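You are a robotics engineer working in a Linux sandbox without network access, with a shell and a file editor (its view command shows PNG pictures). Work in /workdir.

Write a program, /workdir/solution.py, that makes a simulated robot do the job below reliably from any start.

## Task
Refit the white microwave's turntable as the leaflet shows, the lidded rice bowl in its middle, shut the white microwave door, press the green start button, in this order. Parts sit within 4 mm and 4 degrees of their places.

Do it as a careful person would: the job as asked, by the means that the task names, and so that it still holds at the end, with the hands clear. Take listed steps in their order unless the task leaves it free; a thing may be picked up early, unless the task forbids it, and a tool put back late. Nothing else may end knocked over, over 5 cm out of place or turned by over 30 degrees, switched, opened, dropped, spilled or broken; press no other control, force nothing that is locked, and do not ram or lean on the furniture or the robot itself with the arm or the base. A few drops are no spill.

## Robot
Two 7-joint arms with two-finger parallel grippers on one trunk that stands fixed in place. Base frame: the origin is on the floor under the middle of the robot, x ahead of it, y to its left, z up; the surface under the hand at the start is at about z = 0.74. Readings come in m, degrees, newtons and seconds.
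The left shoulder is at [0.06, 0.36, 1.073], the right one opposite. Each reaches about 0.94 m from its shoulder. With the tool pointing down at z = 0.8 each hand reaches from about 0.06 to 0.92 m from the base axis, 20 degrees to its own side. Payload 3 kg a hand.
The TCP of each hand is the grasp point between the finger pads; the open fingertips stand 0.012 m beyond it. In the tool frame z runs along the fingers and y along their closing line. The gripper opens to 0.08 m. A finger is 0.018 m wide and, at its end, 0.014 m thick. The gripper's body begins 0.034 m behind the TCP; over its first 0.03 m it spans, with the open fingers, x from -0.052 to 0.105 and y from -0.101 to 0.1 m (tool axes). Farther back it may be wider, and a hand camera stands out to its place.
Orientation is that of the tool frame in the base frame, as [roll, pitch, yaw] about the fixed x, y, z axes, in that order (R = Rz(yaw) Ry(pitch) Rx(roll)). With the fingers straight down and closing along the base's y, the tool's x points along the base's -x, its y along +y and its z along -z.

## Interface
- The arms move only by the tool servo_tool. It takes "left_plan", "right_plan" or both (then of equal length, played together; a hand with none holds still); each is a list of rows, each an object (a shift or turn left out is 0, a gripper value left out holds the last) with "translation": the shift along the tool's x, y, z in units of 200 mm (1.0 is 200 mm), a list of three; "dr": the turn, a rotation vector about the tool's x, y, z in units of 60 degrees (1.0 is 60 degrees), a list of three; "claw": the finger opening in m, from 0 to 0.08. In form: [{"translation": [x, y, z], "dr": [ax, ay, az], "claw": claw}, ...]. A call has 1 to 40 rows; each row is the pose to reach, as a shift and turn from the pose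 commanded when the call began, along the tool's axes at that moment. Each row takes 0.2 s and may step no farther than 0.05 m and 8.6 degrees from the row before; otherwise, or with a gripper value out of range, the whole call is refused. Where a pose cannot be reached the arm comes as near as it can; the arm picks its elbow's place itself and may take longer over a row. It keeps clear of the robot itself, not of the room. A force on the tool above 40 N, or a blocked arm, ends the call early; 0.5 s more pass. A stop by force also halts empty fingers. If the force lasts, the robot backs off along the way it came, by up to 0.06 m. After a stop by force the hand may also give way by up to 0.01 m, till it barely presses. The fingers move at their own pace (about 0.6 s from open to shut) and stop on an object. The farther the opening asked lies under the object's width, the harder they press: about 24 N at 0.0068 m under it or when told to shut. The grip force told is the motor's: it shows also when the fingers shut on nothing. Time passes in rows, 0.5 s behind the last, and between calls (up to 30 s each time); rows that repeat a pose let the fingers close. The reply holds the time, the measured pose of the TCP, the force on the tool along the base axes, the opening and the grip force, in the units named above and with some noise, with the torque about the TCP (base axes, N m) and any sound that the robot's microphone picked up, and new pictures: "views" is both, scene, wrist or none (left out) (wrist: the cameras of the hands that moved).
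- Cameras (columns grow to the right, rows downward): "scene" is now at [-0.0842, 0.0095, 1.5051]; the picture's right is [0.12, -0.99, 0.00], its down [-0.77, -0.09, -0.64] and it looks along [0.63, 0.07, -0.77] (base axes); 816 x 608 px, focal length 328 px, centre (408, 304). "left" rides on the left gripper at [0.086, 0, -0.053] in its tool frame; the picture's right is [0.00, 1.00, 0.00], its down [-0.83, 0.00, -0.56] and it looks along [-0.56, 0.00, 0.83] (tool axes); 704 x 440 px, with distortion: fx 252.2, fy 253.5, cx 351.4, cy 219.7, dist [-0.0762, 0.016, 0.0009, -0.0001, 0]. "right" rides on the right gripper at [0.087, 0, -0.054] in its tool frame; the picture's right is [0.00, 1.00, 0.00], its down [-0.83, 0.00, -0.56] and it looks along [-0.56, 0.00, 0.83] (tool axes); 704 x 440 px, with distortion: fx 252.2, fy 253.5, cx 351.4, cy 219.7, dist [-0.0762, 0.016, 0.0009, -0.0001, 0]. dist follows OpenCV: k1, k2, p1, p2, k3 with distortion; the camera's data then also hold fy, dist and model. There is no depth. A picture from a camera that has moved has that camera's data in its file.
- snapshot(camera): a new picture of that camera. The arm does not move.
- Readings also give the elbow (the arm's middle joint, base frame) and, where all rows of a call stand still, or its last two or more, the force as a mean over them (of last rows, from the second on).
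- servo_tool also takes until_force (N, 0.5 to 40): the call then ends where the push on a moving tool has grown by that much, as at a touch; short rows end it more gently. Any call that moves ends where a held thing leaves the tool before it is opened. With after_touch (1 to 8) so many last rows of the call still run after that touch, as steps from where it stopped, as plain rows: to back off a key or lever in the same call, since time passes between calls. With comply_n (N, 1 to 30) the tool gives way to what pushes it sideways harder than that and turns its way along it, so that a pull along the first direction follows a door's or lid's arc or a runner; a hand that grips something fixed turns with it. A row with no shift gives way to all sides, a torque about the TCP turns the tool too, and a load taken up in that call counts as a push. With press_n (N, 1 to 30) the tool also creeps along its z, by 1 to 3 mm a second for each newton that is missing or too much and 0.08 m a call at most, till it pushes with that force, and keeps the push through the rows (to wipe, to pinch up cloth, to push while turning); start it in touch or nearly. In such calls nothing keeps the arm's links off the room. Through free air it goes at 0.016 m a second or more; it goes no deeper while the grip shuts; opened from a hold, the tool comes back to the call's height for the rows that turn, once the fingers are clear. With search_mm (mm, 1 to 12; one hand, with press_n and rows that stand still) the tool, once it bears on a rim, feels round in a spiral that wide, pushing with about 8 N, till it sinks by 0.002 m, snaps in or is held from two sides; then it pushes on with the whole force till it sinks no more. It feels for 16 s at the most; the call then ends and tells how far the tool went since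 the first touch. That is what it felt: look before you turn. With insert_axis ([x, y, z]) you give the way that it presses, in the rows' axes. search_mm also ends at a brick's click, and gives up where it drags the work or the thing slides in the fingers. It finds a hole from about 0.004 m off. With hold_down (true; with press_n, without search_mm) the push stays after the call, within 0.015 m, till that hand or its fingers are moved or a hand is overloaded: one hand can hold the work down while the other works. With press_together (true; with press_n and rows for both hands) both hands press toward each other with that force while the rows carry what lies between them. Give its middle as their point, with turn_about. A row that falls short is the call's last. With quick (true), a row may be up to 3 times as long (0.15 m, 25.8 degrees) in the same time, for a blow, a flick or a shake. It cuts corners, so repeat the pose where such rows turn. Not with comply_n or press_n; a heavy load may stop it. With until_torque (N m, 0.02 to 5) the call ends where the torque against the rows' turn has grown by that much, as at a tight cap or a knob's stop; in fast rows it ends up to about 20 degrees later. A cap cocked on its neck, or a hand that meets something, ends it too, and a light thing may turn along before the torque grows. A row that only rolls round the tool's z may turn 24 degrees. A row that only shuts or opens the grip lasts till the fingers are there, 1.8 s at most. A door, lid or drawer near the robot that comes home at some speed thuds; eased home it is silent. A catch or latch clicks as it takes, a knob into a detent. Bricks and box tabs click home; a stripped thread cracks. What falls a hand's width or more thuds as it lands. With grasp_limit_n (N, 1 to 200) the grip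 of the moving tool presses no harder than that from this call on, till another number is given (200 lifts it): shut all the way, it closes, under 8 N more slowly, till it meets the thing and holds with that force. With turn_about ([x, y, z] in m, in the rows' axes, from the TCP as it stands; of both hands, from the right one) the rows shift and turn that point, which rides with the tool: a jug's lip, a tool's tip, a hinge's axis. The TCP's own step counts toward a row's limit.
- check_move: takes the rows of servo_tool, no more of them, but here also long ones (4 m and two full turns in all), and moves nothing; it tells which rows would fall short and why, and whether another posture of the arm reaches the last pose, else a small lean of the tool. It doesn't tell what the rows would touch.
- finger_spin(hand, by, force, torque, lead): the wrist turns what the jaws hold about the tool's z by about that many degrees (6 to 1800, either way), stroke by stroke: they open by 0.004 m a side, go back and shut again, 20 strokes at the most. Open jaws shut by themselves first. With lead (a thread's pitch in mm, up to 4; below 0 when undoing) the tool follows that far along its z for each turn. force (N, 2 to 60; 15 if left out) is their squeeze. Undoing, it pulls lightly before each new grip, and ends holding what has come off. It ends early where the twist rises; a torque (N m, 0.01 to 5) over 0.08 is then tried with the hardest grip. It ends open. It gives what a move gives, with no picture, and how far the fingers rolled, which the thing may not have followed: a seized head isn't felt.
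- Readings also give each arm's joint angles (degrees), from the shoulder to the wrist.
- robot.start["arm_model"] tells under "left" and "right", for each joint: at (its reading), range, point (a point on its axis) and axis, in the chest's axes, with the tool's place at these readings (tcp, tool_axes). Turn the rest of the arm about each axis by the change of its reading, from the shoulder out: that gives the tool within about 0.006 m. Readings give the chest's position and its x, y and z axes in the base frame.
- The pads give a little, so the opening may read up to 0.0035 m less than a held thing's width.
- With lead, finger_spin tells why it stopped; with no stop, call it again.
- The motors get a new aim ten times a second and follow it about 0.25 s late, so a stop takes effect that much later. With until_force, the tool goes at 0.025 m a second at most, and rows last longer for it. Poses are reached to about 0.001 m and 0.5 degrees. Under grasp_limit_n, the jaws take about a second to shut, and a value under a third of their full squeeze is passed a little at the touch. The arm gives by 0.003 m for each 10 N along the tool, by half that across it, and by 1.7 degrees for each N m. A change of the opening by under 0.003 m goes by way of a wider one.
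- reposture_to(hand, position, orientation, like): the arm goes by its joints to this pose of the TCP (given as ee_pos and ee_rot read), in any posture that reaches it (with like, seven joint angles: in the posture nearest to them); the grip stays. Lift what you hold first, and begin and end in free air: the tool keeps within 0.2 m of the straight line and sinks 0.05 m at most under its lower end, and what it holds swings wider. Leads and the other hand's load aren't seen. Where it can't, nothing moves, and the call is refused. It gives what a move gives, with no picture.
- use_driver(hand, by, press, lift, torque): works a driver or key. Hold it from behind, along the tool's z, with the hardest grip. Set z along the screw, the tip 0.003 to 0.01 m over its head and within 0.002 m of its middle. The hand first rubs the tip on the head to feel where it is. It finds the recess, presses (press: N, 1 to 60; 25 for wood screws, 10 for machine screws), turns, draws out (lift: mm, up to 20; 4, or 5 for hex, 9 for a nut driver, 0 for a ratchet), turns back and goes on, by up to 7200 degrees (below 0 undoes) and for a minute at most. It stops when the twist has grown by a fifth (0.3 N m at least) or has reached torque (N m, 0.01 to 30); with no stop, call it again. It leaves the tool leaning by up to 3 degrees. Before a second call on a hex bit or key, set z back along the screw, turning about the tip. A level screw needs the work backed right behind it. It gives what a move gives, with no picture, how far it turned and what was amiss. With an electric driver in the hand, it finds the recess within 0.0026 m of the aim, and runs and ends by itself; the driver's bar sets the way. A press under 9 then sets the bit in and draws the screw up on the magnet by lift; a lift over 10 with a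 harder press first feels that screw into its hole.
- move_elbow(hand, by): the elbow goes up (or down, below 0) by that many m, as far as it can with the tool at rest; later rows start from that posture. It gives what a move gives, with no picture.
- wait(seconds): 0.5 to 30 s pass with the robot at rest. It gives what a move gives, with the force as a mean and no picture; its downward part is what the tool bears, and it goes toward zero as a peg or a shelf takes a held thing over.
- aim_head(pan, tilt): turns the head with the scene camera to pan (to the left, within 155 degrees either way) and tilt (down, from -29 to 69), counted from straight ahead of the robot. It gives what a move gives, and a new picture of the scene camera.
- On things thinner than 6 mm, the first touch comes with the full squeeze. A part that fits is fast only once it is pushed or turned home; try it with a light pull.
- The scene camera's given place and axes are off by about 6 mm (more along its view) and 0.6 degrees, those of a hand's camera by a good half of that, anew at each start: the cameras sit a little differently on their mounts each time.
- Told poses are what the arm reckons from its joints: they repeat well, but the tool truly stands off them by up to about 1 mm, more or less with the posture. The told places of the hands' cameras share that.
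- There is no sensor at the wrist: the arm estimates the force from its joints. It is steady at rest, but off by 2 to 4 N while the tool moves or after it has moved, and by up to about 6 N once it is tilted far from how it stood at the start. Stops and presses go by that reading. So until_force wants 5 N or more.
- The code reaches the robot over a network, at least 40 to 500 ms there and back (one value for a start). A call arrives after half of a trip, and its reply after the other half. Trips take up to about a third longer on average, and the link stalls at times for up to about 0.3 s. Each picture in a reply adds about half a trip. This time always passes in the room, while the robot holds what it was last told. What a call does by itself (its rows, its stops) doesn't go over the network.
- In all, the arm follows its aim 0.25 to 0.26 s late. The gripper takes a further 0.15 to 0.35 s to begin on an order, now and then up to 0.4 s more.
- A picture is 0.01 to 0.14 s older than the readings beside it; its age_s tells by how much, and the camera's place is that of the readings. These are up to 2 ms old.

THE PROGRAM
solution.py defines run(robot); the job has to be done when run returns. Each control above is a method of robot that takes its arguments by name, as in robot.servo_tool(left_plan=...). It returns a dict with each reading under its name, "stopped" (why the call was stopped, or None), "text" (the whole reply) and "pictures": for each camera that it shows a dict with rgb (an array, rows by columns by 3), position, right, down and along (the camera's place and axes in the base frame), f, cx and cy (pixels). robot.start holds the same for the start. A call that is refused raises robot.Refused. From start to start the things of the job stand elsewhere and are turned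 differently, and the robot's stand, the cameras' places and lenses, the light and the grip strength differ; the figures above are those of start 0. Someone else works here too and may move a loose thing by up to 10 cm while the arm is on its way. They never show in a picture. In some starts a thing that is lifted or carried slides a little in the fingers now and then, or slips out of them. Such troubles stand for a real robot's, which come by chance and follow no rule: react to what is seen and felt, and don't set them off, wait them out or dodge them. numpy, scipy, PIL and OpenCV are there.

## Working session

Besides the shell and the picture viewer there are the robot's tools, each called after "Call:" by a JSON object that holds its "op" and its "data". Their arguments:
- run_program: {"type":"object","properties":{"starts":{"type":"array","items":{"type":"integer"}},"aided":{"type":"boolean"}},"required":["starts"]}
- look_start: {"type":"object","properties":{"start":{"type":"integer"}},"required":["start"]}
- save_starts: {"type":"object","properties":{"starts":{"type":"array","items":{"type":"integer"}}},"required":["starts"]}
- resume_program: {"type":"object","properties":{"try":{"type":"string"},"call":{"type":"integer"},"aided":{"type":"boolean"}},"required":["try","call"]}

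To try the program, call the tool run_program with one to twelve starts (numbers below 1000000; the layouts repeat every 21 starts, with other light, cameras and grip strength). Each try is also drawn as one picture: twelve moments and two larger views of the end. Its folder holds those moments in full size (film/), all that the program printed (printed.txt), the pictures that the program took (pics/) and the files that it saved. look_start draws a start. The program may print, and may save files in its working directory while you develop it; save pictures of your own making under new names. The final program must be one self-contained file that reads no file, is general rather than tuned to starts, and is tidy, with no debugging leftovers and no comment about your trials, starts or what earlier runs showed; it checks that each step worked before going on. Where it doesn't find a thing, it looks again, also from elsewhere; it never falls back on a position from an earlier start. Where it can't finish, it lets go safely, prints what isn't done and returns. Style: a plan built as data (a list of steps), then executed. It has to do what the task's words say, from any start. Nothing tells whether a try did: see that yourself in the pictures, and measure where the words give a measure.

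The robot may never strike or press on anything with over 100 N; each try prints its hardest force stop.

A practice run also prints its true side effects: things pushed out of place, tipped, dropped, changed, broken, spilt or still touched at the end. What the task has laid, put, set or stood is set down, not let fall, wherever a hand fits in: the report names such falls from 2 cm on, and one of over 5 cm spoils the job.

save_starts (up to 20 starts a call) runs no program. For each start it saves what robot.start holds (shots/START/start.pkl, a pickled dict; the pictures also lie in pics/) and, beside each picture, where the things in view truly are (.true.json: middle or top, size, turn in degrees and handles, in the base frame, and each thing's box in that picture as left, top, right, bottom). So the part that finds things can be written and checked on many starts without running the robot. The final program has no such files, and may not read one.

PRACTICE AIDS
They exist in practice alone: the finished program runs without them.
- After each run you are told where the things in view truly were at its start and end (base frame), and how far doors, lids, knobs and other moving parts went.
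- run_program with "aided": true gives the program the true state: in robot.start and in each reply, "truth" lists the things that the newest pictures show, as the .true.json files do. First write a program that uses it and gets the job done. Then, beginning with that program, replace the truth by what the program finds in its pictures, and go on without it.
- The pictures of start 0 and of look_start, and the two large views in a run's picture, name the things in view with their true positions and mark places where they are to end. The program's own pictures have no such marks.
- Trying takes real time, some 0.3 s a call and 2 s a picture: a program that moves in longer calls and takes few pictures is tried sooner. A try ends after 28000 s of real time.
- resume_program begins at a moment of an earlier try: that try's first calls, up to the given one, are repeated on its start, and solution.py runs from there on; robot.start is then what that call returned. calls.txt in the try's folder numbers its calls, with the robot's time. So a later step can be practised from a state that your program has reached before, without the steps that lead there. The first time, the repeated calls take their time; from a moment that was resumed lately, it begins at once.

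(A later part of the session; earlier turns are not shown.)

```bash
cd /workdir; ls; ls dev; wc -l dev/*.py
```

```text
dev
layouts.txt
pics
runs
shots
solution.py
start0
a_geom.py
b_view.py
c.sh
c_things.py
d_cell.py
e_survey.py
f_transfer.py
g.sh
g_parts.py
h_job.py
l.sh
lib.py
mk.sh
mont.py
old
p.sh
rep.py
s.sh
t1.py
t2.py
t3.py
t4.py
t5.py
t6.py
v.py
x1.py
x2.py
x3.py
x_main.py
z_dev.py
  199 dev/a_geom.py
  174 dev/b_view.py
  106 dev/c_things.py
  293 dev/d_cell.py
  132 dev/e_survey.py
  177 dev/f_transfer.py
  373 dev/g_parts.py
  117 dev/h_job.py
  100 dev/lib.py
   10 dev/mont.py
    8 dev/rep.py
   15 dev/t1.py
   12 dev/t2.py
   11 dev/t3.py
   12 dev/t4.py
   13 dev/t5.py
   15 dev/t6.py
    8 dev/v.py
   16 dev/x1.py
    7 dev/x2.py
   15 dev/x3.py
   13 dev/x_main.py
   75 dev/z_dev.py
 1901 total
```

```bash
cd /workdir/dev; cat a_geom.py b_view.py
```

```text
from collections.abc import Callable
from contextlib import suppress
from dataclasses import dataclass
from itertools import product

import cv2
import numpy as np
from scipy.spatial.distance import cdist
from scipy.spatial.transform import Rotation

UP = np.array([0.0, 0.0, 1.0])


# ---------------------------------------------------------------- poses

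def turn(axis, degrees):
    """Rotation matrix about an axis."""
    axis = np.asarray(axis, float)
    return Rotation.from_rotvec(axis / np.linalg.norm(axis) * np.radians(degrees)).as_matrix()


def heading(degrees):
    """Level unit vector."""
    a = np.radians(degrees)
    return np.stack([np.cos(a), np.sin(a), 0 * a], -1)


def bearing(vector):
    return np.degrees(np.arctan2(vector[1], vector[0]))


def wrap(degrees, period=360.0):
    return (degrees + period / 2) % period - period / 2


class Pose:
    """A rigid placement: position p and axes R (columns)."""

    def __init__(self, p, R=np.eye(3)):
        self.p, self.R = np.array(p, float), np.array(R, float)

    @staticmethod
    def from_axes(p, axes):
        return Pose(p, Rotation.from_matrix(np.transpose(axes)).as_matrix())

    def __mul__(self, other):
        return Pose(self.p + self.R @ other.p, self.R @ other.R)

    def __add__(self, shift):
        return Pose(self.p + shift, self.R)

    def inverse(self):
        return Pose(-self.R.T @ self.p, self.R.T)

    def apply(self, points):
        return np.asarray(points, float) @ self.R.T + self.p

    def turned(self, axis, degrees, about):
        R = turn(axis, degrees)
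        return Pose(about + R @ (self.p - about), R @ self.R)

    def rotvec_to(self, other):
        return Rotation.from_matrix(self.R.T @ other.R).as_rotvec()

    def steps_to(self, other, stride, degrees):
        """Evenly spaced poses on the straight way to another pose, that one included."""
        w = self.rotvec_to(other)
        n = int(np.ceil(max(np.linalg.norm(other.p - self.p) / stride,
                            np.degrees(np.linalg.norm(w)) / degrees, 1)))
        return [Pose(self.p + (other.p - self.p) * k / n,
                     self.R @ Rotation.from_rotvec(w * k / n).as_matrix()) for k in range(1, n + 1)]

    @property
    def yaw(self):
        return np.degrees(np.arctan2(self.R[1, 0] - self.R[0, 1], self.R[0, 0] + self.R[1, 1]))

    @property
    def heading(self):
        return bearing(self.R[:, 2])

    @property
    def dip(self):
        return self.tilt - 90

    @property
    def tilt(self):
        return np.degrees(np.arccos(np.clip(self.R[2, 2], -1, 1)))


def level(p, yaw=0.0):
    return Pose(p, turn(UP, yaw))


def tool(p, yaw, dip, roll=0.0):
    """Tool pose that points along a heading, dip degrees under level; at roll 0 the camera is on top."""
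    ahead, d = heading(yaw), np.radians(dip)
    z = ahead * np.cos(d) - UP * np.sin(d)
    x = ahead * np.sin(d) + UP * np.cos(d)
    return Pose(p, np.c_[x, np.cross(z, x), z] @ turn(UP, roll))


# ---------------------------------------------------------------- the arm's shape and reach

def ball_grid(xs, ys, zs, radius):
    return [(x, y, z, radius) for x, y, z in product(xs, ys, zs)]


HAND_BALLS = np.array(
    ball_grid((-.01, .01), np.linspace(-.09, .09, 7), (-.048,), .012)           # palm
    + ball_grid((0,), np.linspace(-.079, .079, 7), (-.066, -.092), .025)        # body
    + ball_grid((0,), (-.07, .07), (-.12,), .024)                               # plug and guiding grip
    + ball_grid((0,), (0,), (-.125, -.15, -.175), .046)                         # wrist
    + ball_grid((0,), (0,), (-.2, -.225, -.245), .049)
    + ball_grid((-.047,), (-.008, .008), (-.05,), .007)                         # block on the back
    + ball_grid((-.04,), (0,), (-.066, -.088), .017)
    + ball_grid((.103,), (-.008, .008), (-.067,), .008)                         # camera and bracket
    + ball_grid((.093,), (-.008, .008), (-.053,), .008)
    + [(.092, 0, -.066, .018), (.06, 0, -.08, .013), (0, 0, -.08, .034)])


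def finger_balls(opening):
    sides = np.array([-1, 1])
    return np.array(ball_grid((0,), sides * (opening / 2 + .006), (.003,), .009)
                    + ball_grid((0,), sides * (opening / 2 + .015), (-.022,), .012))


def placed(balls, pose):
    return np.c_[pose.apply(balls[:, :3]), balls[:, 3]]


def carried(balls, p, R):
    """Balls (x, y, z, radius) of a body, at many of its placements."""
    centres = p[:, None] + balls[:, :3] @ R.transpose(0, 2, 1)
    return np.concatenate([centres, np.broadcast_to(balls[:, 3:], (len(p), len(balls), 1))], 2)


class Chain:
    """Kinematics of one arm, for many postures at once (joint angles in degrees)."""

    def __init__(self, model, chest, inward):
        self.zero = np.array(model["at"])
        self.low, self.high = np.array(model["range"]).T
        self.points = chest.apply(model["point"])
        axes = np.array(model["axis"]) @ chest.R.T
        self.axes = axes / np.linalg.norm(axes, axis=1)[:, None]
        self.skews = [np.cross(np.eye(3), a) for a in self.axes]
        self.tcp = chest * Pose.from_axes(model["tcp"], model["tool_axes"])
        self.inward = inward

    def frames(self, Q):
        """Tool positions, tool axes, joint points and joint axes."""
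        angles = np.radians(Q - self.zero)[:, :, None, None]
        R, t = np.tile(np.eye(3), (len(Q), 1, 1)), np.zeros((len(Q), 3))
        points, axes = [], []
        for i, K in enumerate(self.skews):
            points.append(R @ self.points[i] + t)
            axes.append(R @ self.axes[i])
            R = R @ (np.eye(3) + np.sin(angles[:, i]) * K + (1 - np.cos(angles[:, i])) * (K @ K))
            t = points[-1] - R @ self.points[i]
        return R @ self.tcp.p + t, R @ self.tcp.R, np.stack(points, 1), np.stack(axes, 1)

    def pose(self, q):
        p, R, _, _ = self.frames(np.array([q], float))
        return Pose(p[0], R[0])

    def approach(self, Q, goal, rounds):
        """Least-motion steps toward a pose, as the arm itself takes them; gives postures and misses."""
        for _ in range(rounds):
            p, R, points, axes = self.frames(Q)
            error = np.c_[goal.p - p, Rotation.from_matrix(goal.R @ R.transpose(0, 2, 1)).as_rotvec()]
            Jt = np.concatenate([np.cross(axes, p[:, None] - points), axes], 2)
            step = (Jt @ np.linalg.solve(Jt.transpose(0, 2, 1) @ Jt + 1e-5 * np.eye(6), error[..., None]))[..., 0]
            Q = Q + np.degrees(step / np.maximum(1, np.abs(step).max(1) / 0.4)[:, None])
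        return Q, np.linalg.norm(error, axis=1)

    def slack(self, Q):
        """Degrees left to the nearest joint limit."""
        return np.minimum(Q - self.low, self.high - Q).min(-1)

    def postures(self, goal, count=120):
        """A spread of elbow-up postures that reach a pose."""
        seeds = np.random.default_rng(0).uniform([-60, -20, -100, 50, -160, -25, -200],
                                                 [120, 90, 100, 150, 160, 70, 110], (count, 7))
        Q, miss = self.approach(seeds, goal, 25)
        Q[:, 6] = wrap(Q[:, 6] + 45) - 45
        Q = Q[(miss < 1e-3) & (self.slack(Q) > 1.5) & (np.abs(Q[:, 2]) < 125)]
        return Q[np.unique(np.round(Q / 10), axis=0, return_index=True)[1]]

    def links(self, Q):
        """Balls that cover the arm from the upper arm to the wrist."""
        _, _, points, axes = self.frames(Q)
        elbow, wrist, fore = points[:, 3], points[:, 5], axes[:, 4] * self.inward
        across, side = axes[:, 3], axes[:, 5] * self.inward
        balls = [(elbow + across * s, .065) for s in (-.05, .05)]
        balls += [((points[:, 1] + 3 * points[:, 2]) / 4, .07)]
        balls += [(wrist - fore * back + side * out, radius) for back, out, radius in (
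            (.33, 0, .06), (.27, 0, .06), (.22, 0, .06), (.18, .04, .055), (.13, .075, .038),
            (.09, .085, .036), (.05, .085, .04), (0, .08, .05), (0, .04, .052), (0, -.01, .054))]
        return np.stack([np.c_[centres, np.full(len(Q), radius)] for centres, radius in balls], 1)


# ---------------------------------------------------------------- matching outlines to pictures

def line(*corners, step=0.004):
    """An outline is an array of short segments; this one runs through the corners."""
    points = [np.array(corners[0], float)]
    for corner in corners[1:]:
        count = int(np.ceil(np.linalg.norm(corner - points[-1]) / step))
        points += list(np.linspace(points[-1], corner, count + 1)[1:])
    return np.stack([points[:-1], points[1:]], 1)


def circle(radius, z, count=48, centre=(0, 0)):
    points = radius * heading(np.linspace(0, 360, count + 1)) + (*centre, z)
    return np.stack([points[:-1], points[1:]], 1)


def threefold(outline):
    return np.concatenate([outline @ turn(UP, a).T for a in (0, 120, 240)])


def tube(spine, radius, eye):
    """The outline of a round rod, seen from a point."""
    across = np.cross(spine[:, 1] - spine[:, 0], eye - spine[:, 0])[:, None]
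    across *= radius / np.linalg.norm(across, axis=2, keepdims=True)
    return np.concatenate([spine + across, (spine - across)[:, ::-1]])


def silhouette(profile, eye, count=120):
    """The outline of a turned body with these (radius, height) corners, seen from a point."""
    points = np.concatenate([circle(radius, z, 120)[:, 0] for radius, z in profile])
    rays = (points - eye) @ Rotation.align_vectors([-eye], [UP])[0].as_matrix()
    flat = rays[:, :2] / rays[:, 2:]
    hull = cv2.convexHull(np.float32(flat), clockwise=True, returnPoints=False).ravel()
    hull = np.append(hull, hull[0])
    run = np.append(0, np.cumsum(np.linalg.norm(np.diff(flat[hull], axis=0), axis=1)))
    even = np.stack([np.interp(np.linspace(0, run[-1], count + 1), run, axis) for axis in points[hull].T], 1)
    return np.stack([even[:-1], even[1:]], 1)


def nudged(pose, offsets):
    """Positions and axes of a pose after each offset: a shift, and a turn vector in degrees."""
    return pose.p + offsets[:, :3], Rotation.from_rotvec(offsets[:, 3:], degrees=True).as_matrix() @ pose.R


HUES = {"blue": (-1, 0, 1), "yellow": (.5, .5, -1), "green": (-1, 1, 0)}


class View:
    """A picture with its camera's pose (x right, y down, z ahead)."""

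    def __init__(self, picture, camera, screens):
        self.rgb = np.asarray(picture["rgb"], np.float32)
        self.camera, self.screens = camera, screens
        self.focal = np.float32([picture["f"], picture.get("fy", picture["f"])])
        self.centre = np.float32([picture["cx"], picture["cy"]])
        self.distortion = [float(k) for k in picture.get("dist", [0] * 5)]
        self.fields = {}

    def project(self, points):
        local = np.float32((points - self.camera.p) @ self.camera.R)
        depth = np.maximum(local[..., 2], 1e-3)
        x, y = local[..., 0] / depth, local[..., 1] / depth
        k1, k2, p1, p2, k3 = self.distortion
        r2 = np.minimum(x * x + y * y, 9)
        gain = 1 + r2 * (k1 + r2 * (k2 + r2 * k3)) + 2 * p1 * y + 2 * p2 * x
        return np.stack([x * gain + p2 * r2, y * gain + p1 * r2], -1) * self.focal + self.centre

    def visible(self, outline, pose):
        """Those segments of an outline that are in the picture and hidden by neither fingers nor furniture."""
        points = pose.apply(outline.mean(1))
        pixels = self.project(points)
        rays = points[:, None] + (self.camera.p - points)[:, None] * np.linspace(.04, .8, 30)[:, None]
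        shown = (self.screens.gap(np.pad(rays, ((0, 0), (0, 0), (0, 1)))) > 0) & (
            (pixels > 4) & (pixels < np.array(self.rgb.shape[1::-1]) - 8)).all(1)
        return outline[shown] if shown.mean() > .2 else outline

    def channel(self, tint):
        """The picture as brightness, or as how strongly each pixel leans to a colour."""
        if tint in HUES:
            return np.clip(self.rgb @ np.float32(HUES[tint]) / (self.rgb.max(2) + 15), 0, .6)
        return np.sqrt(self.rgb + 8)

    def edges(self, tint, blur):
        """Per pixel: the edge's strength (0 to 1) as a vector at twice its angle, and the gradient."""
        if (tint, blur) not in self.fields:
            gx, gy = gradients(self.channel(tint), blur)
            doubled = np.dstack([(gy * gy - gx * gx).sum(2), (-2 * gx * gy).sum(2)])
            size = np.sqrt(np.linalg.norm(doubled, axis=2, keepdims=True)) + 1e-6
            doubled /= size * (size + (.03 / blur if tint in HUES else 2 * np.median(size)))
            if tint == "glass":
                gx, gy = gradients(self.rgb @ np.float32((-.7, 1, -.3)) / (self.rgb.max(2) + 15), 2.5)
            self.fields[tint, blur] = np.dstack([doubled, gx.sum(2), gy.sum(2)])
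        return self.fields[tint, blur]

    def trace(self, segments):
        """Middles and unit directions of segments in the picture."""
        ends = self.project(segments)
        along = ends[..., 1, :] - ends[..., 0, :]
        return ends.mean(-2), along / (np.linalg.norm(along, axis=-1, keepdims=True) + 1e-9)

    def support(self, pixels, along, tint, blur):
        """How well the picture's edges run in these directions, from -1 to 1; a tint must be on their left."""
        field = sample(self.edges(tint, blur), pixels)
        u, v = along[..., 0], along[..., 1]
        match = field[..., 0] * (u * u - v * v) + field[..., 1] * 2 * u * v
        return match * np.where(field[..., 2] * v > field[..., 3] * u, 1, .35) if tint else match

    def scores(self, outline, pose, offsets, tint=None, blur=1.0):
        """Mean support of an outline at each offset from a pose."""
        means = []
        for first in range(0, len(offsets), 2000):
            p, R = nudged(pose, offsets[first:first + 2000])
            points = p[:, None] + outline.reshape(-1, 3) @ R.transpose(0, 2, 1)
            means.append(self.support(*self.trace(points.reshape(len(p), -1, 2, 3)), tint, blur).mean(1))
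        return np.concatenate(means)

    def pulls(self, outline, pose, spread, reach, tint):
        """Per segment: pixels to the edge nearby, that edge's strength, and pixels moved by each spread."""
        pixels, along = self.trace(pose.apply(outline))
        normal = along[:, ::-1] * (1, -1)
        steps = np.linspace(-reach, reach, 41)
        probes = pixels[:, None] + steps[:, None] * normal[:, None]
        strength = np.maximum(self.support(probes, along[:, None], tint, 1.0), 1e-3)
        strength = strength / (1 - .9 * strength)
        peak = steps[np.argmax(strength / (1 + (steps / reach) ** 2), 1)]
        weights = strength ** 3 * (np.abs(steps - peak[:, None]) < 1.2)
        p, R = nudged(pose, np.diag(spread) / 10)
        moved = np.array([self.trace(Pose(*nudge).apply(outline))[0] for nudge in zip(p, R)])
        return (weights @ steps / weights.sum(1), np.minimum(strength.max(1), 1),
                ((moved - pixels) * normal).sum(2).T * 10)


def gradients(image, blur):
    smooth = cv2.GaussianBlur(image, (0, 0), blur)
    return [np.atleast_3d(cv2.Scharr(smooth, -1, i, 1 - i)) / 32 for i in (1, 0)]


def sample(image, pixels):
    return cv2.remap(image, np.float32(pixels), None, cv2.INTER_LINEAR)


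def settle(view, outline, pose, spread, tint=None, reaches=(5, 4, 3, 2.5, 2, 2)):
    """Draws an outline onto the edges near it, as far as the spread (m, degrees) makes likely."""
    spread, x, fitted = np.array(spread, float), np.zeros(6), pose
    for reach in reaches:
        gaps, strength, J = view.pulls(outline, fitted, spread, reach, tint)
        step = np.zeros(6)
        for _ in range(4):
            weights = strength ** 2 / (1 + ((gaps - J @ step) / (reach / 4)) ** 2)
            step = np.linalg.solve(J.T * weights @ J + np.eye(6), J.T * weights @ gaps - x)
        x = x + step
        p, R = nudged(pose, np.array([x * spread]))
        fitted = Pose(p[0], R[0])
    return fitted, view.scores(outline, fitted, np.zeros((1, 6)), tint)[0]


def search(view, outline, pose, offsets, spread, tint=None, blur=1.5, tries=4):
    """Settles an outline from the most promising offsets; gives the best pose and its score."""
    scores, fits = view.scores(outline, pose, offsets, tint, blur), []
    for _ in range(tries):
        best = offsets[[np.argmax(scores)]]
        p, R = nudged(pose, best)
        fits.append(settle(view, outline, Pose(p[0], R[0]), spread, tint, (3, 2.5, 2, 2, 2)))
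        scores[(np.abs(offsets - best) <= spread).all(1)] = -1
    return max(fits, key=lambda fit: fit[1])


def grid(**spans):
    """Offsets on a grid; each of x, y, z, roll, pitch, yaw may be given as (half range, step)."""
    axes = [spans.get(name, (0, 1)) for name in ("x", "y", "z", "roll", "pitch", "yaw")]
    values = [np.arange(-round(half / step), round(half / step) + 1) * step for half, step in axes]
    return np.stack(np.meshgrid(*values), -1).reshape(-1, 6).astype(float)
```

```bash
cd /workdir/dev; cat c_things.py d_cell.py
```

```text
# ---------------------------------------------------------------- the things of the job
# The room's frame has its origin on the ground under the drive shaft, with x into the cavity.
# A part's frame has its origin in the middle of its underside, with x along a lobe or a wheel.

COUNTER, FLOOR, CEILING = .74, .782, 1.0
FRONT, PANEL = -.131, -.163
START_BUTTON = np.array([-.169, -.245, .812])
HINGE = np.array([-.161, .168, .89])

FURNITURE = np.array([
    [(FRONT, -.28, .76), (.16, .168, FLOOR)],       # cavity floor
    [(FRONT, -.28, CEILING), (.16, .168, 1.02)],    # roof
    [(FRONT, .151, .76), (.16, .168, 1.02)],        # left wall
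    [(FRONT, -.28, .76), (.16, -.151, 1.02)],       # right wall
    [(.135, -.28, .76), (.16, .168, 1.02)],         # back wall
    [(PANEL, -.28, .76), (0, -.169, 1.02)],         # panel
    [(-.17, -.263, .8), (0, -.185, .824)],          # buttons
    [(-.183, -.247, .866), (0, -.199, .914)],       # dial
    [(-.11, -.3, 1.02), (.15, .17, 1.29)],          # leaflet
    [(-.42, -.8, 0), (.5, -.602, 3)],               # side wall of the room
    [(-.4, .23, 0), (.5, 2, .93)],                  # sink unit
    [(-.385, -.33, 0), (.5, .23, COUNTER)],
    [(-.275, -.6, 0), (.5, 0, COUNTER)]])
OPEN_DOOR = np.array([[(-.498, .136, .76), (-.161, .168, 1.02)], [(-.48, .136, .79), (-.452, .213, .99)]])
SHUT_DOOR = np.array([[(-.163, -.169, .76), (FRONT, .168, 1.02)], [(-.208, -.151, .79), (FRONT, -.123, .99)]])


def upright(x, ys, zs, step=.01):
    """Outline of a rectangle that faces the robot."""
    return line(*[(x, ys[i], zs[k]) for i, k in ((0, 0), (0, 1), (1, 1), (1, 0), (0, 0))], step=step)


PANEL_OUTLINE = upright(PANEL, (-.1795, -.268), (.7735, 1.005))
MOUTH_OUTLINE = upright(FRONT, (-.151, .147), (.785, CEILING), .015)
MICROWAVE_OUTLINE = np.concatenate([PANEL_OUTLINE, MOUTH_OUTLINE])
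BUTTON_OUTLINE = upright(START_BUTTON[0], (-.229, -.261), (.824, .802), .002)
SHAFT_TOP = np.array([0, 0, .788])


def pad_outline(opening):
    """The edges of both finger pads that the hand's camera sees, in the tool frame."""
    edges = [((8.7, 9.2, -5), (8.7, 9.2, 8)), ((8, 7.95, -6.3), (-7, 7.95, -6.3)),
             ((8.7, 2, 9), (8.7, 8.5, 9)), ((-8.7, 2, -6), (-8.7, 7.5, -6))]
    pad = np.concatenate([line(*ends, step=1) for ends in edges]) / 1000 + (0, opening / 2, 0)
    return np.concatenate([pad, pad * (1, -1, 1)])


def hoop(radius, z, thickness, count):
    return [(*(radius * heading(a) + UP * z), thickness) for a in np.linspace(0, 360, count, endpoint=False)]


@dataclass(eq=False)
class Part:
    name: str
    radius: float
    rest: float                 # height of its underside where it waits
    seat: float                 # and where it belongs
    balls: np.ndarray
    body: Callable              # the outline that it is found by, from an eye point in its frame
    marks: Callable = None      # the outline that tells its yaw; it repeats every third of a turn
    tint: str = None
    glossy: bool = False        # whether the tint is lost in low, close views
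    least_score: float = .3

    def outline(self, view, pose):
        eye = pose.inverse().apply(view.camera.p)
        marks = [self.marks(eye)] if self.marks not in (None, self.body) and eye[2] > .05 else []
        return view.visible(np.concatenate([self.body(eye), *marks]), pose)


def lobes(eye):
    return threefold(line((7, -4.3, 11), (17, -4.3, 11), (19.4, 0, 11), (17, 4.3, 11), (7, 4.3, 11), step=2.5) / 1000)


def band(eye):
    return np.concatenate([circle(.0865, .0095), circle(.0808, .0095)[:, ::-1]])


def wheels(eye):
    return tube(threefold(line((.089, 0, .007), (.096, 0, .007), step=.002)), .007, eye)


def hub(eye):
    return np.concatenate([circle(.022, -.001, 24), threefold(circle(.005, -.002, 10, (-.0155, 0)))])


def dome(eye):
    brim = silhouette(((.053, 0), (.064, .008), (.064, .0102), (.04, .0135), (.012, .015)), eye, 90)
    knob = [tube(line((0, 0, .016), (0, 0, .034), step=.0015), .0105, eye)] if eye[2] < .1 else []
    return np.concatenate([brim, *knob])


COUPLER = Part("drive coupler", .02, COUNTER, .783, np.array(hoop(.014, .008, .005, 3)),
               lobes, lobes, "bright", least_score=.5)
RING = Part("roller ring", .097, COUNTER, FLOOR, np.array(hoop(.0835, .0075, .004, 60) + hoop(.092, .009, .0055, 3)),
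            band, wheels, "bright")
PLATE = Part("glass turntable", .1225, .78, .796, np.array(hoop(.117, .011, .006, 48) + hoop(.09, .007, .004, 16)),
             lambda eye: silhouette(((.104, 0), (.1225, .0118), (.1205, .015)), eye), hub, "glass")
BOWL = Part("rice bowl", .0605, COUNTER, .8006, np.array(hoop(.052, .046, .01, 24) + hoop(.03, .023, .02, 8)),
            lambda eye: circle(.048, .0265), tint="yellow")
LID = Part("lid", .064, COUNTER, .849,
           np.array(hoop(.06, .007, .004, 36) + hoop(.035, .009, .005, 12) + [(0, 0, .026, .011)]),
           dome, tint="blue", glossy=True)
PARTS = (COUPLER, RING, PLATE, BOWL, LID)


# ---------------------------------------------------------------- moving the robot

PARKED = np.array([0.0, -50, 0, 125, 0, 105, 90])
ROOMY = .012


class Trouble(Exception):
    """A step did not work out."""


class Obstacles:
    """Boxes, upright posts (x, y, top, radius) and balls to keep clear of."""

    def __init__(self, boxes, posts, balls):
        self.boxes, self.posts, self.balls = np.float32(boxes), posts, balls

    def gap(self, balls):
        """Least clearance of each set of balls."""
        centres = np.float32(balls[..., :3]).reshape(-1, 3)
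        x, y, z = (np.maximum(self.boxes[:, 0, i, None] - c, c - self.boxes[:, 1, i, None])
                   for i, c in enumerate(centres.T))
        gaps = [outside(x, y, z),
                outside(cdist(self.posts[:, :2], centres[:, :2]) - self.posts[:, 3:],
                        centres[:, 2] - self.posts[:, 2:3]),
                cdist(self.balls[:, :3], centres) - self.balls[:, 3:]]
        return (np.concatenate(gaps).min(0).reshape(balls.shape[:-1]) - balls[..., 3]).min(-1)

    def gap_along(self, balls, poses):
        """Least clearance of a body over some placements."""
        return self.gap(carried(balls, np.array([k.p for k in poses]), np.array([k.R for k in poses]))).min()


def outside(*excesses):
    """Signed distance to a solid, from how far a point lies beyond it along each of its axes."""
    return np.sqrt(sum(np.maximum(e, 0) ** 2 for e in excesses)) + np.minimum(np.max(excesses, 0), 0)


def dense(way, stride=.02, degrees=6):
    return [way[0]] + [pose for a, b in zip(way, way[1:]) for pose in a.steps_to(b, stride, degrees)]


class Cell:
    """The robot, and what it knows of the room."""

    def __init__(self, robot):
        self.robot = robot
        self.readings = dict(robot.start)
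        self.places = {}
        self.sounds = []
        self.failures = []      # trips of the present step that were stopped on the way
        self.door = OPEN_DOOR
        self.left, self.right = self.arms = Arm(self, "left"), Arm(self, "right")
        self.stand_at(Pose((0, 0, 0)))

    def stand_at(self, base):
        """Sets where the robot's base is in the room's frame."""
        self.base = base
        chest = base * Pose.from_axes(self.readings["chest position"], self.readings["chest axes"])
        for arm, inward in zip(self.arms, (-1, 1)):
            arm.chain = Chain(self.readings["arm_model"][arm.name], chest, inward)
        self.posts = np.array([(*(arm.chain.points[1] + UP * .06), .1) for arm in self.arms]
                              + [(*base.apply((-.14, 0, 1.6)), .03), (*base.apply((-2, 0, .74)), 2.19)])

    def call(self, control, **arguments):
        try:
            reply = getattr(self.robot, control)(**arguments)
        except self.robot.Refused as refusal:
            raise Trouble(f"{control} was refused: {refusal}") from None
        self.readings.update(reply)
        self.sounds.append(reply.get("heard") or "")
        return reply

    def heard(self, sound):
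        return any(sound in noise for noise in self.sounds)

    def seat_of(self, part):
        """Where a part belongs; the bowl and the lid follow what they stand on."""
        support, share = {BOWL: (PLATE, .5), LID: (BOWL, 1)}.get(part, (None, 0))
        return np.append(self.places[support].p[:2] * share if support else (0, 0), part.seat)

    def obstacles(self, without=(), balls=np.empty((0, 4))):
        parts = [placed(part.balls, place) for part, place in self.places.items() if part not in without]
        return Obstacles(np.concatenate([FURNITURE, self.door]), self.posts, np.concatenate([balls, *parts]))


class Arm:
    JOINT_WEIGHTS = np.array([1, 1, .8, .8, .5, .4, .25])

    def __init__(self, cell, name):
        self.cell, self.name = cell, name
        self.chain = None
        self.mount_error = Pose((0, 0, 0))
        self.load = None        # the part in the fingers
        self.hold = None        # and its pose in the tool frame
        self.trail = []         # where the tool has been since it took the part up

    def read(self, key):
        return np.array(self.cell.readings[f"{self.name}_{key}"], float)

    @property
    def pose(self):
        R = Rotation.from_euler("xyz", self.read("ee_rot"), degrees=True).as_matrix()
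        return self.cell.base * Pose(self.read("ee_pos"), R)

    @property
    def posture(self):
        return self.read("joint angles")

    @property
    def opening(self):
        return float(self.read("opening"))

    @property
    def other(self):
        return self.cell.left if self is self.cell.right else self.cell.right

    def look(self):
        picture = self.cell.call("snapshot", camera=self.name)["pictures"][self.name]
        told = Pose.from_axes(picture["position"], [picture[axis] for axis in ("right", "down", "along")])
        fingers = placed(finger_balls(self.opening + .01) + (0, 0, 0, .002), self.pose)
        return View(picture, self.pose * self.mount_error * self.pose.inverse() * self.cell.base * told,
                    self.cell.obstacles(PARTS, fingers))

    # -- moves of the tool

    def servo(self, poses, claws=None, **options):
        """Plays one row per pose; gives the reason for a stop, if any."""
        origin = self.pose
        for first in range(0, len(poses), 40):
            rows = [{"translation": (origin.inverse().apply(pose.p) / .2).tolist(),
                     "dr": (np.degrees(origin.rotvec_to(pose)) / 60).tolist()} for pose in poses[first:first + 40]]
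            if claws is not None:
                for row, claw in zip(rows, np.broadcast_to(claws, len(poses))[first:]):
                    row["claw"] = float(claw)
            stopped = self.cell.call("servo_tool", **{f"{self.name}_plan": rows}, **options)["stopped"]
            if stopped:
                return stopped
            origin = poses[first + len(rows) - 1]
        return None

    def move(self, *goals, stride=.03, degrees=7, claw=None, **options):
        """Goes through free air on straight lines."""
        way = dense([self.pose, *goals], stride, degrees)
        stopped = self.servo(way[1:] + way[-1:], claw, **options)
        self.trail += way[:np.argmin([np.linalg.norm(pose.p - self.pose.p) for pose in way]) + 1]
        if stopped or np.linalg.norm(self.pose.p - goals[-1].p) > .012:
            raise Trouble(f"the {self.name} arm did not get through: {stopped or 'out of reach'}")

    def touch(self, goal, force=6, stride=.003):
        """Creeps toward a pose; tells whether it met something."""
        return bool(self.servo(self.pose.steps_to(goal, stride, 2), until_force=force))

    def grip(self, opening, force=200):
        self.servo([self.pose] * 3, opening, grasp_limit_n=force)

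    # -- planning

    def obstacles(self, without=()):
        other = self.other
        return self.cell.obstacles((*without, self.load), other.balls(other.posture[None])[0])

    def hand_balls(self):
        """Balls that cover the hand and its load, in the tool frame."""
        load = [placed(self.load.balls, self.hold)] if self.load else []
        return np.concatenate([HAND_BALLS, finger_balls(self.opening), *load])

    def balls(self, Q):
        return np.concatenate([self.chain.links(Q), carried(self.hand_balls(), *self.chain.frames(Q)[:2])], 1)

    def follow(self, Q, way, obstacles):
        """Runs postures along a way; gives those that get through and the least room each had."""
        room = np.full(len(Q), np.inf)
        for pose in dense(way):
            if len(Q):
                Q, miss = self.chain.approach(Q, pose, 2)
                room = np.min([room, obstacles.gap(self.chain.links(Q)), .0013 * (self.chain.slack(Q) + 1)], 0)
                alive = (room > 0) & (miss < .01)
                Q, room = Q[alive], room[alive]
        return Q, room

    def plan(self, way, obstacles):
        """The least room that the arm has on a way, and the posture to begin it in."""
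        Q, room = self.follow(self.chain.postures(way[-1]), way[::-1], obstacles)
        if not len(Q):
            return 0.0, None
        best = np.argmax(np.minimum(room, .025) - 2e-5 * np.abs(Q - self.posture) @ self.JOINT_WEIGHTS)
        return room[best], Q[best]

    def route(self, goal, stride):
        """Postures that lead to another one, clear of the room (two random trees, then shortcuts)."""
        obstacles, ends = self.obstacles(), np.array([self.posture, goal])
        end_gaps = obstacles.gap(self.balls(ends)) - .003

        def length(change):
            return np.linalg.norm(change * self.JOINT_WEIGHTS, axis=-1)

        def advance(a, b):
            Q = np.linspace(a, b, int(length(a - b) / 2.5) + 2)
            needed = np.minimum(.03, (end_gaps + .0006 * length(Q[:, None] - ends)).min(1))
            free = obstacles.gap(self.balls(Q)) > needed
            return (b, True) if free.all() else (Q[max(np.argmin(free) - 1, 0)], False)

        random = np.random.default_rng(stride)
        trees = [[[ends[0]]], [[ends[1]]]]
        joined = advance(*ends)[1]
        for k in range(500):
            if joined:
                break
            aim = ends[0] + (ends[1] - ends[0]) * random.random() + (0, -20, 0, 0, 0, 15, 0)
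            aim = np.clip(aim + random.normal(size=7) * min(15 + k / 5, 50), self.chain.low + 4, self.chain.high - 4)
            for tree in (trees[k % 2], trees[1 - k % 2]):
                branch = min(tree, key=lambda branch: length(branch[-1] - aim))
                aim, joined = advance(branch[-1], aim)
                tree.append(branch + [aim])
        if not joined:
            raise Trouble(f"the {self.name} arm found no free way")
        way = trees[0][-1] + trees[1][-1][::-1]
        way = way[:1] + [q for a, b in zip(way, way[1:]) for q in np.linspace(a, b, 5)[1:]]
        stops, i = [], 0
        while i < len(way) - 1:
            k = next(k for k in range(len(way) - 1, i, -1) if k == i + 1 or advance(way[i], way[k])[1])
            stops += list(np.linspace(way[i], way[k], int(length(way[i] - way[k]) / stride) + 2)[1:])
            i = k
        return stops

    def travel(self, goal):
        """Goes by the joints to a posture."""
        for stride in (55, 35, 70, 22, 45, 28):
            for q in self.route(goal, stride):
                pose = self.cell.base.inverse() * self.chain.pose(q)
                angles = Rotation.from_matrix(pose.R).as_euler("xyz", degrees=True)
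                try:
                    reply = self.cell.call("reposture_to", hand=self.name, position=pose.p.tolist(),
                                           orientation=angles.tolist(), like=q.tolist())
                except Trouble:
                    break
                if reply["stopped"]:
                    raise Trouble(f"the {self.name} arm did not get through: {reply['stopped']}")
                if np.abs(self.posture - q).max() > 20:
                    break
            else:
                return
        raise Trouble(f"the {self.name} arm could not take up its posture")

    def openings_near(self, pose):
        """Poses in open air that the hand reaches from a pose on a straight line, the best first."""
        shifts = np.array(list(product(np.arange(0, -.3, -.04), (0, -.04, .04), (0, .02, .05, .09, .14))))
        p = (pose.p + np.linspace(0, 1, 9)[:, None, None] * shifts).reshape(-1, 3)
        gaps = self.obstacles().gap(carried(self.hand_balls(), p, pose.R[None])).reshape(9, -1)
        merit = np.minimum(gaps[-1], .04) - .05 * np.linalg.norm(shifts, axis=1)
        free = gaps.min(0) > min(gaps[0, 0] - .001, .008)
        return [pose + shift for shift in shifts[free][np.argsort(-merit[free])][:25:5]]

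    def way_out(self):
        exits = (pose for pose in self.openings_near(self.pose) if self.glides([pose], [], self.obstacles(), 0))
        return next(exits, self.pose)

    def go(self, *way, without=()):
        """Goes to the first pose of a way, in a posture in which the arm can follow the rest."""
        obstacles = self.obstacles(without)
        if self.glides(way[:1], way[1:], obstacles, ROOMY):
            return self.move(way[0])
        room, posture, entry = 0, None, None
        for pose in (*self.openings_near(way[0]), way[0]):
            if room < ROOMY and (planned := self.plan([pose, *way], obstacles))[0] > room:
                (room, posture), entry = planned, pose
        if posture is None:
            raise Trouble(f"the {self.name} arm has no room for its move")
        enough = min(.7 * room, ROOMY)
        if self.glides(way[:1], way[1:], obstacles, enough):
            return self.move(way[0])
        leave = self.way_out()
        if self.glides([leave, entry, way[0]], way[1:], obstacles, enough):
            return self.move(leave, entry, way[0])
        self.move(leave)
        self.travel(posture)
        self.move(way[0])

    def glides(self, lead, rest, obstacles, enough):
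        """Whether straight moves through some poses are free, and leave the arm enough room for the rest."""
        here, hand, around = self.pose, self.hand_balls(), self.obstacles()
        needed = min(around.gap_along(hand, [here, lead[-1]]) - .002, .015)
        if around.gap_along(hand, dense([here, *lead])) < needed:
            return False
        Q, _ = self.follow(self.posture[None], dense([here, *lead])[1:], around)
        return (self.follow(Q, [lead[-1], *rest], obstacles)[1] > enough).any()

    def park(self):
        if np.abs(self.posture - PARKED).max() > 8:
            self.move(self.way_out())
            self.travel(PARKED)
```

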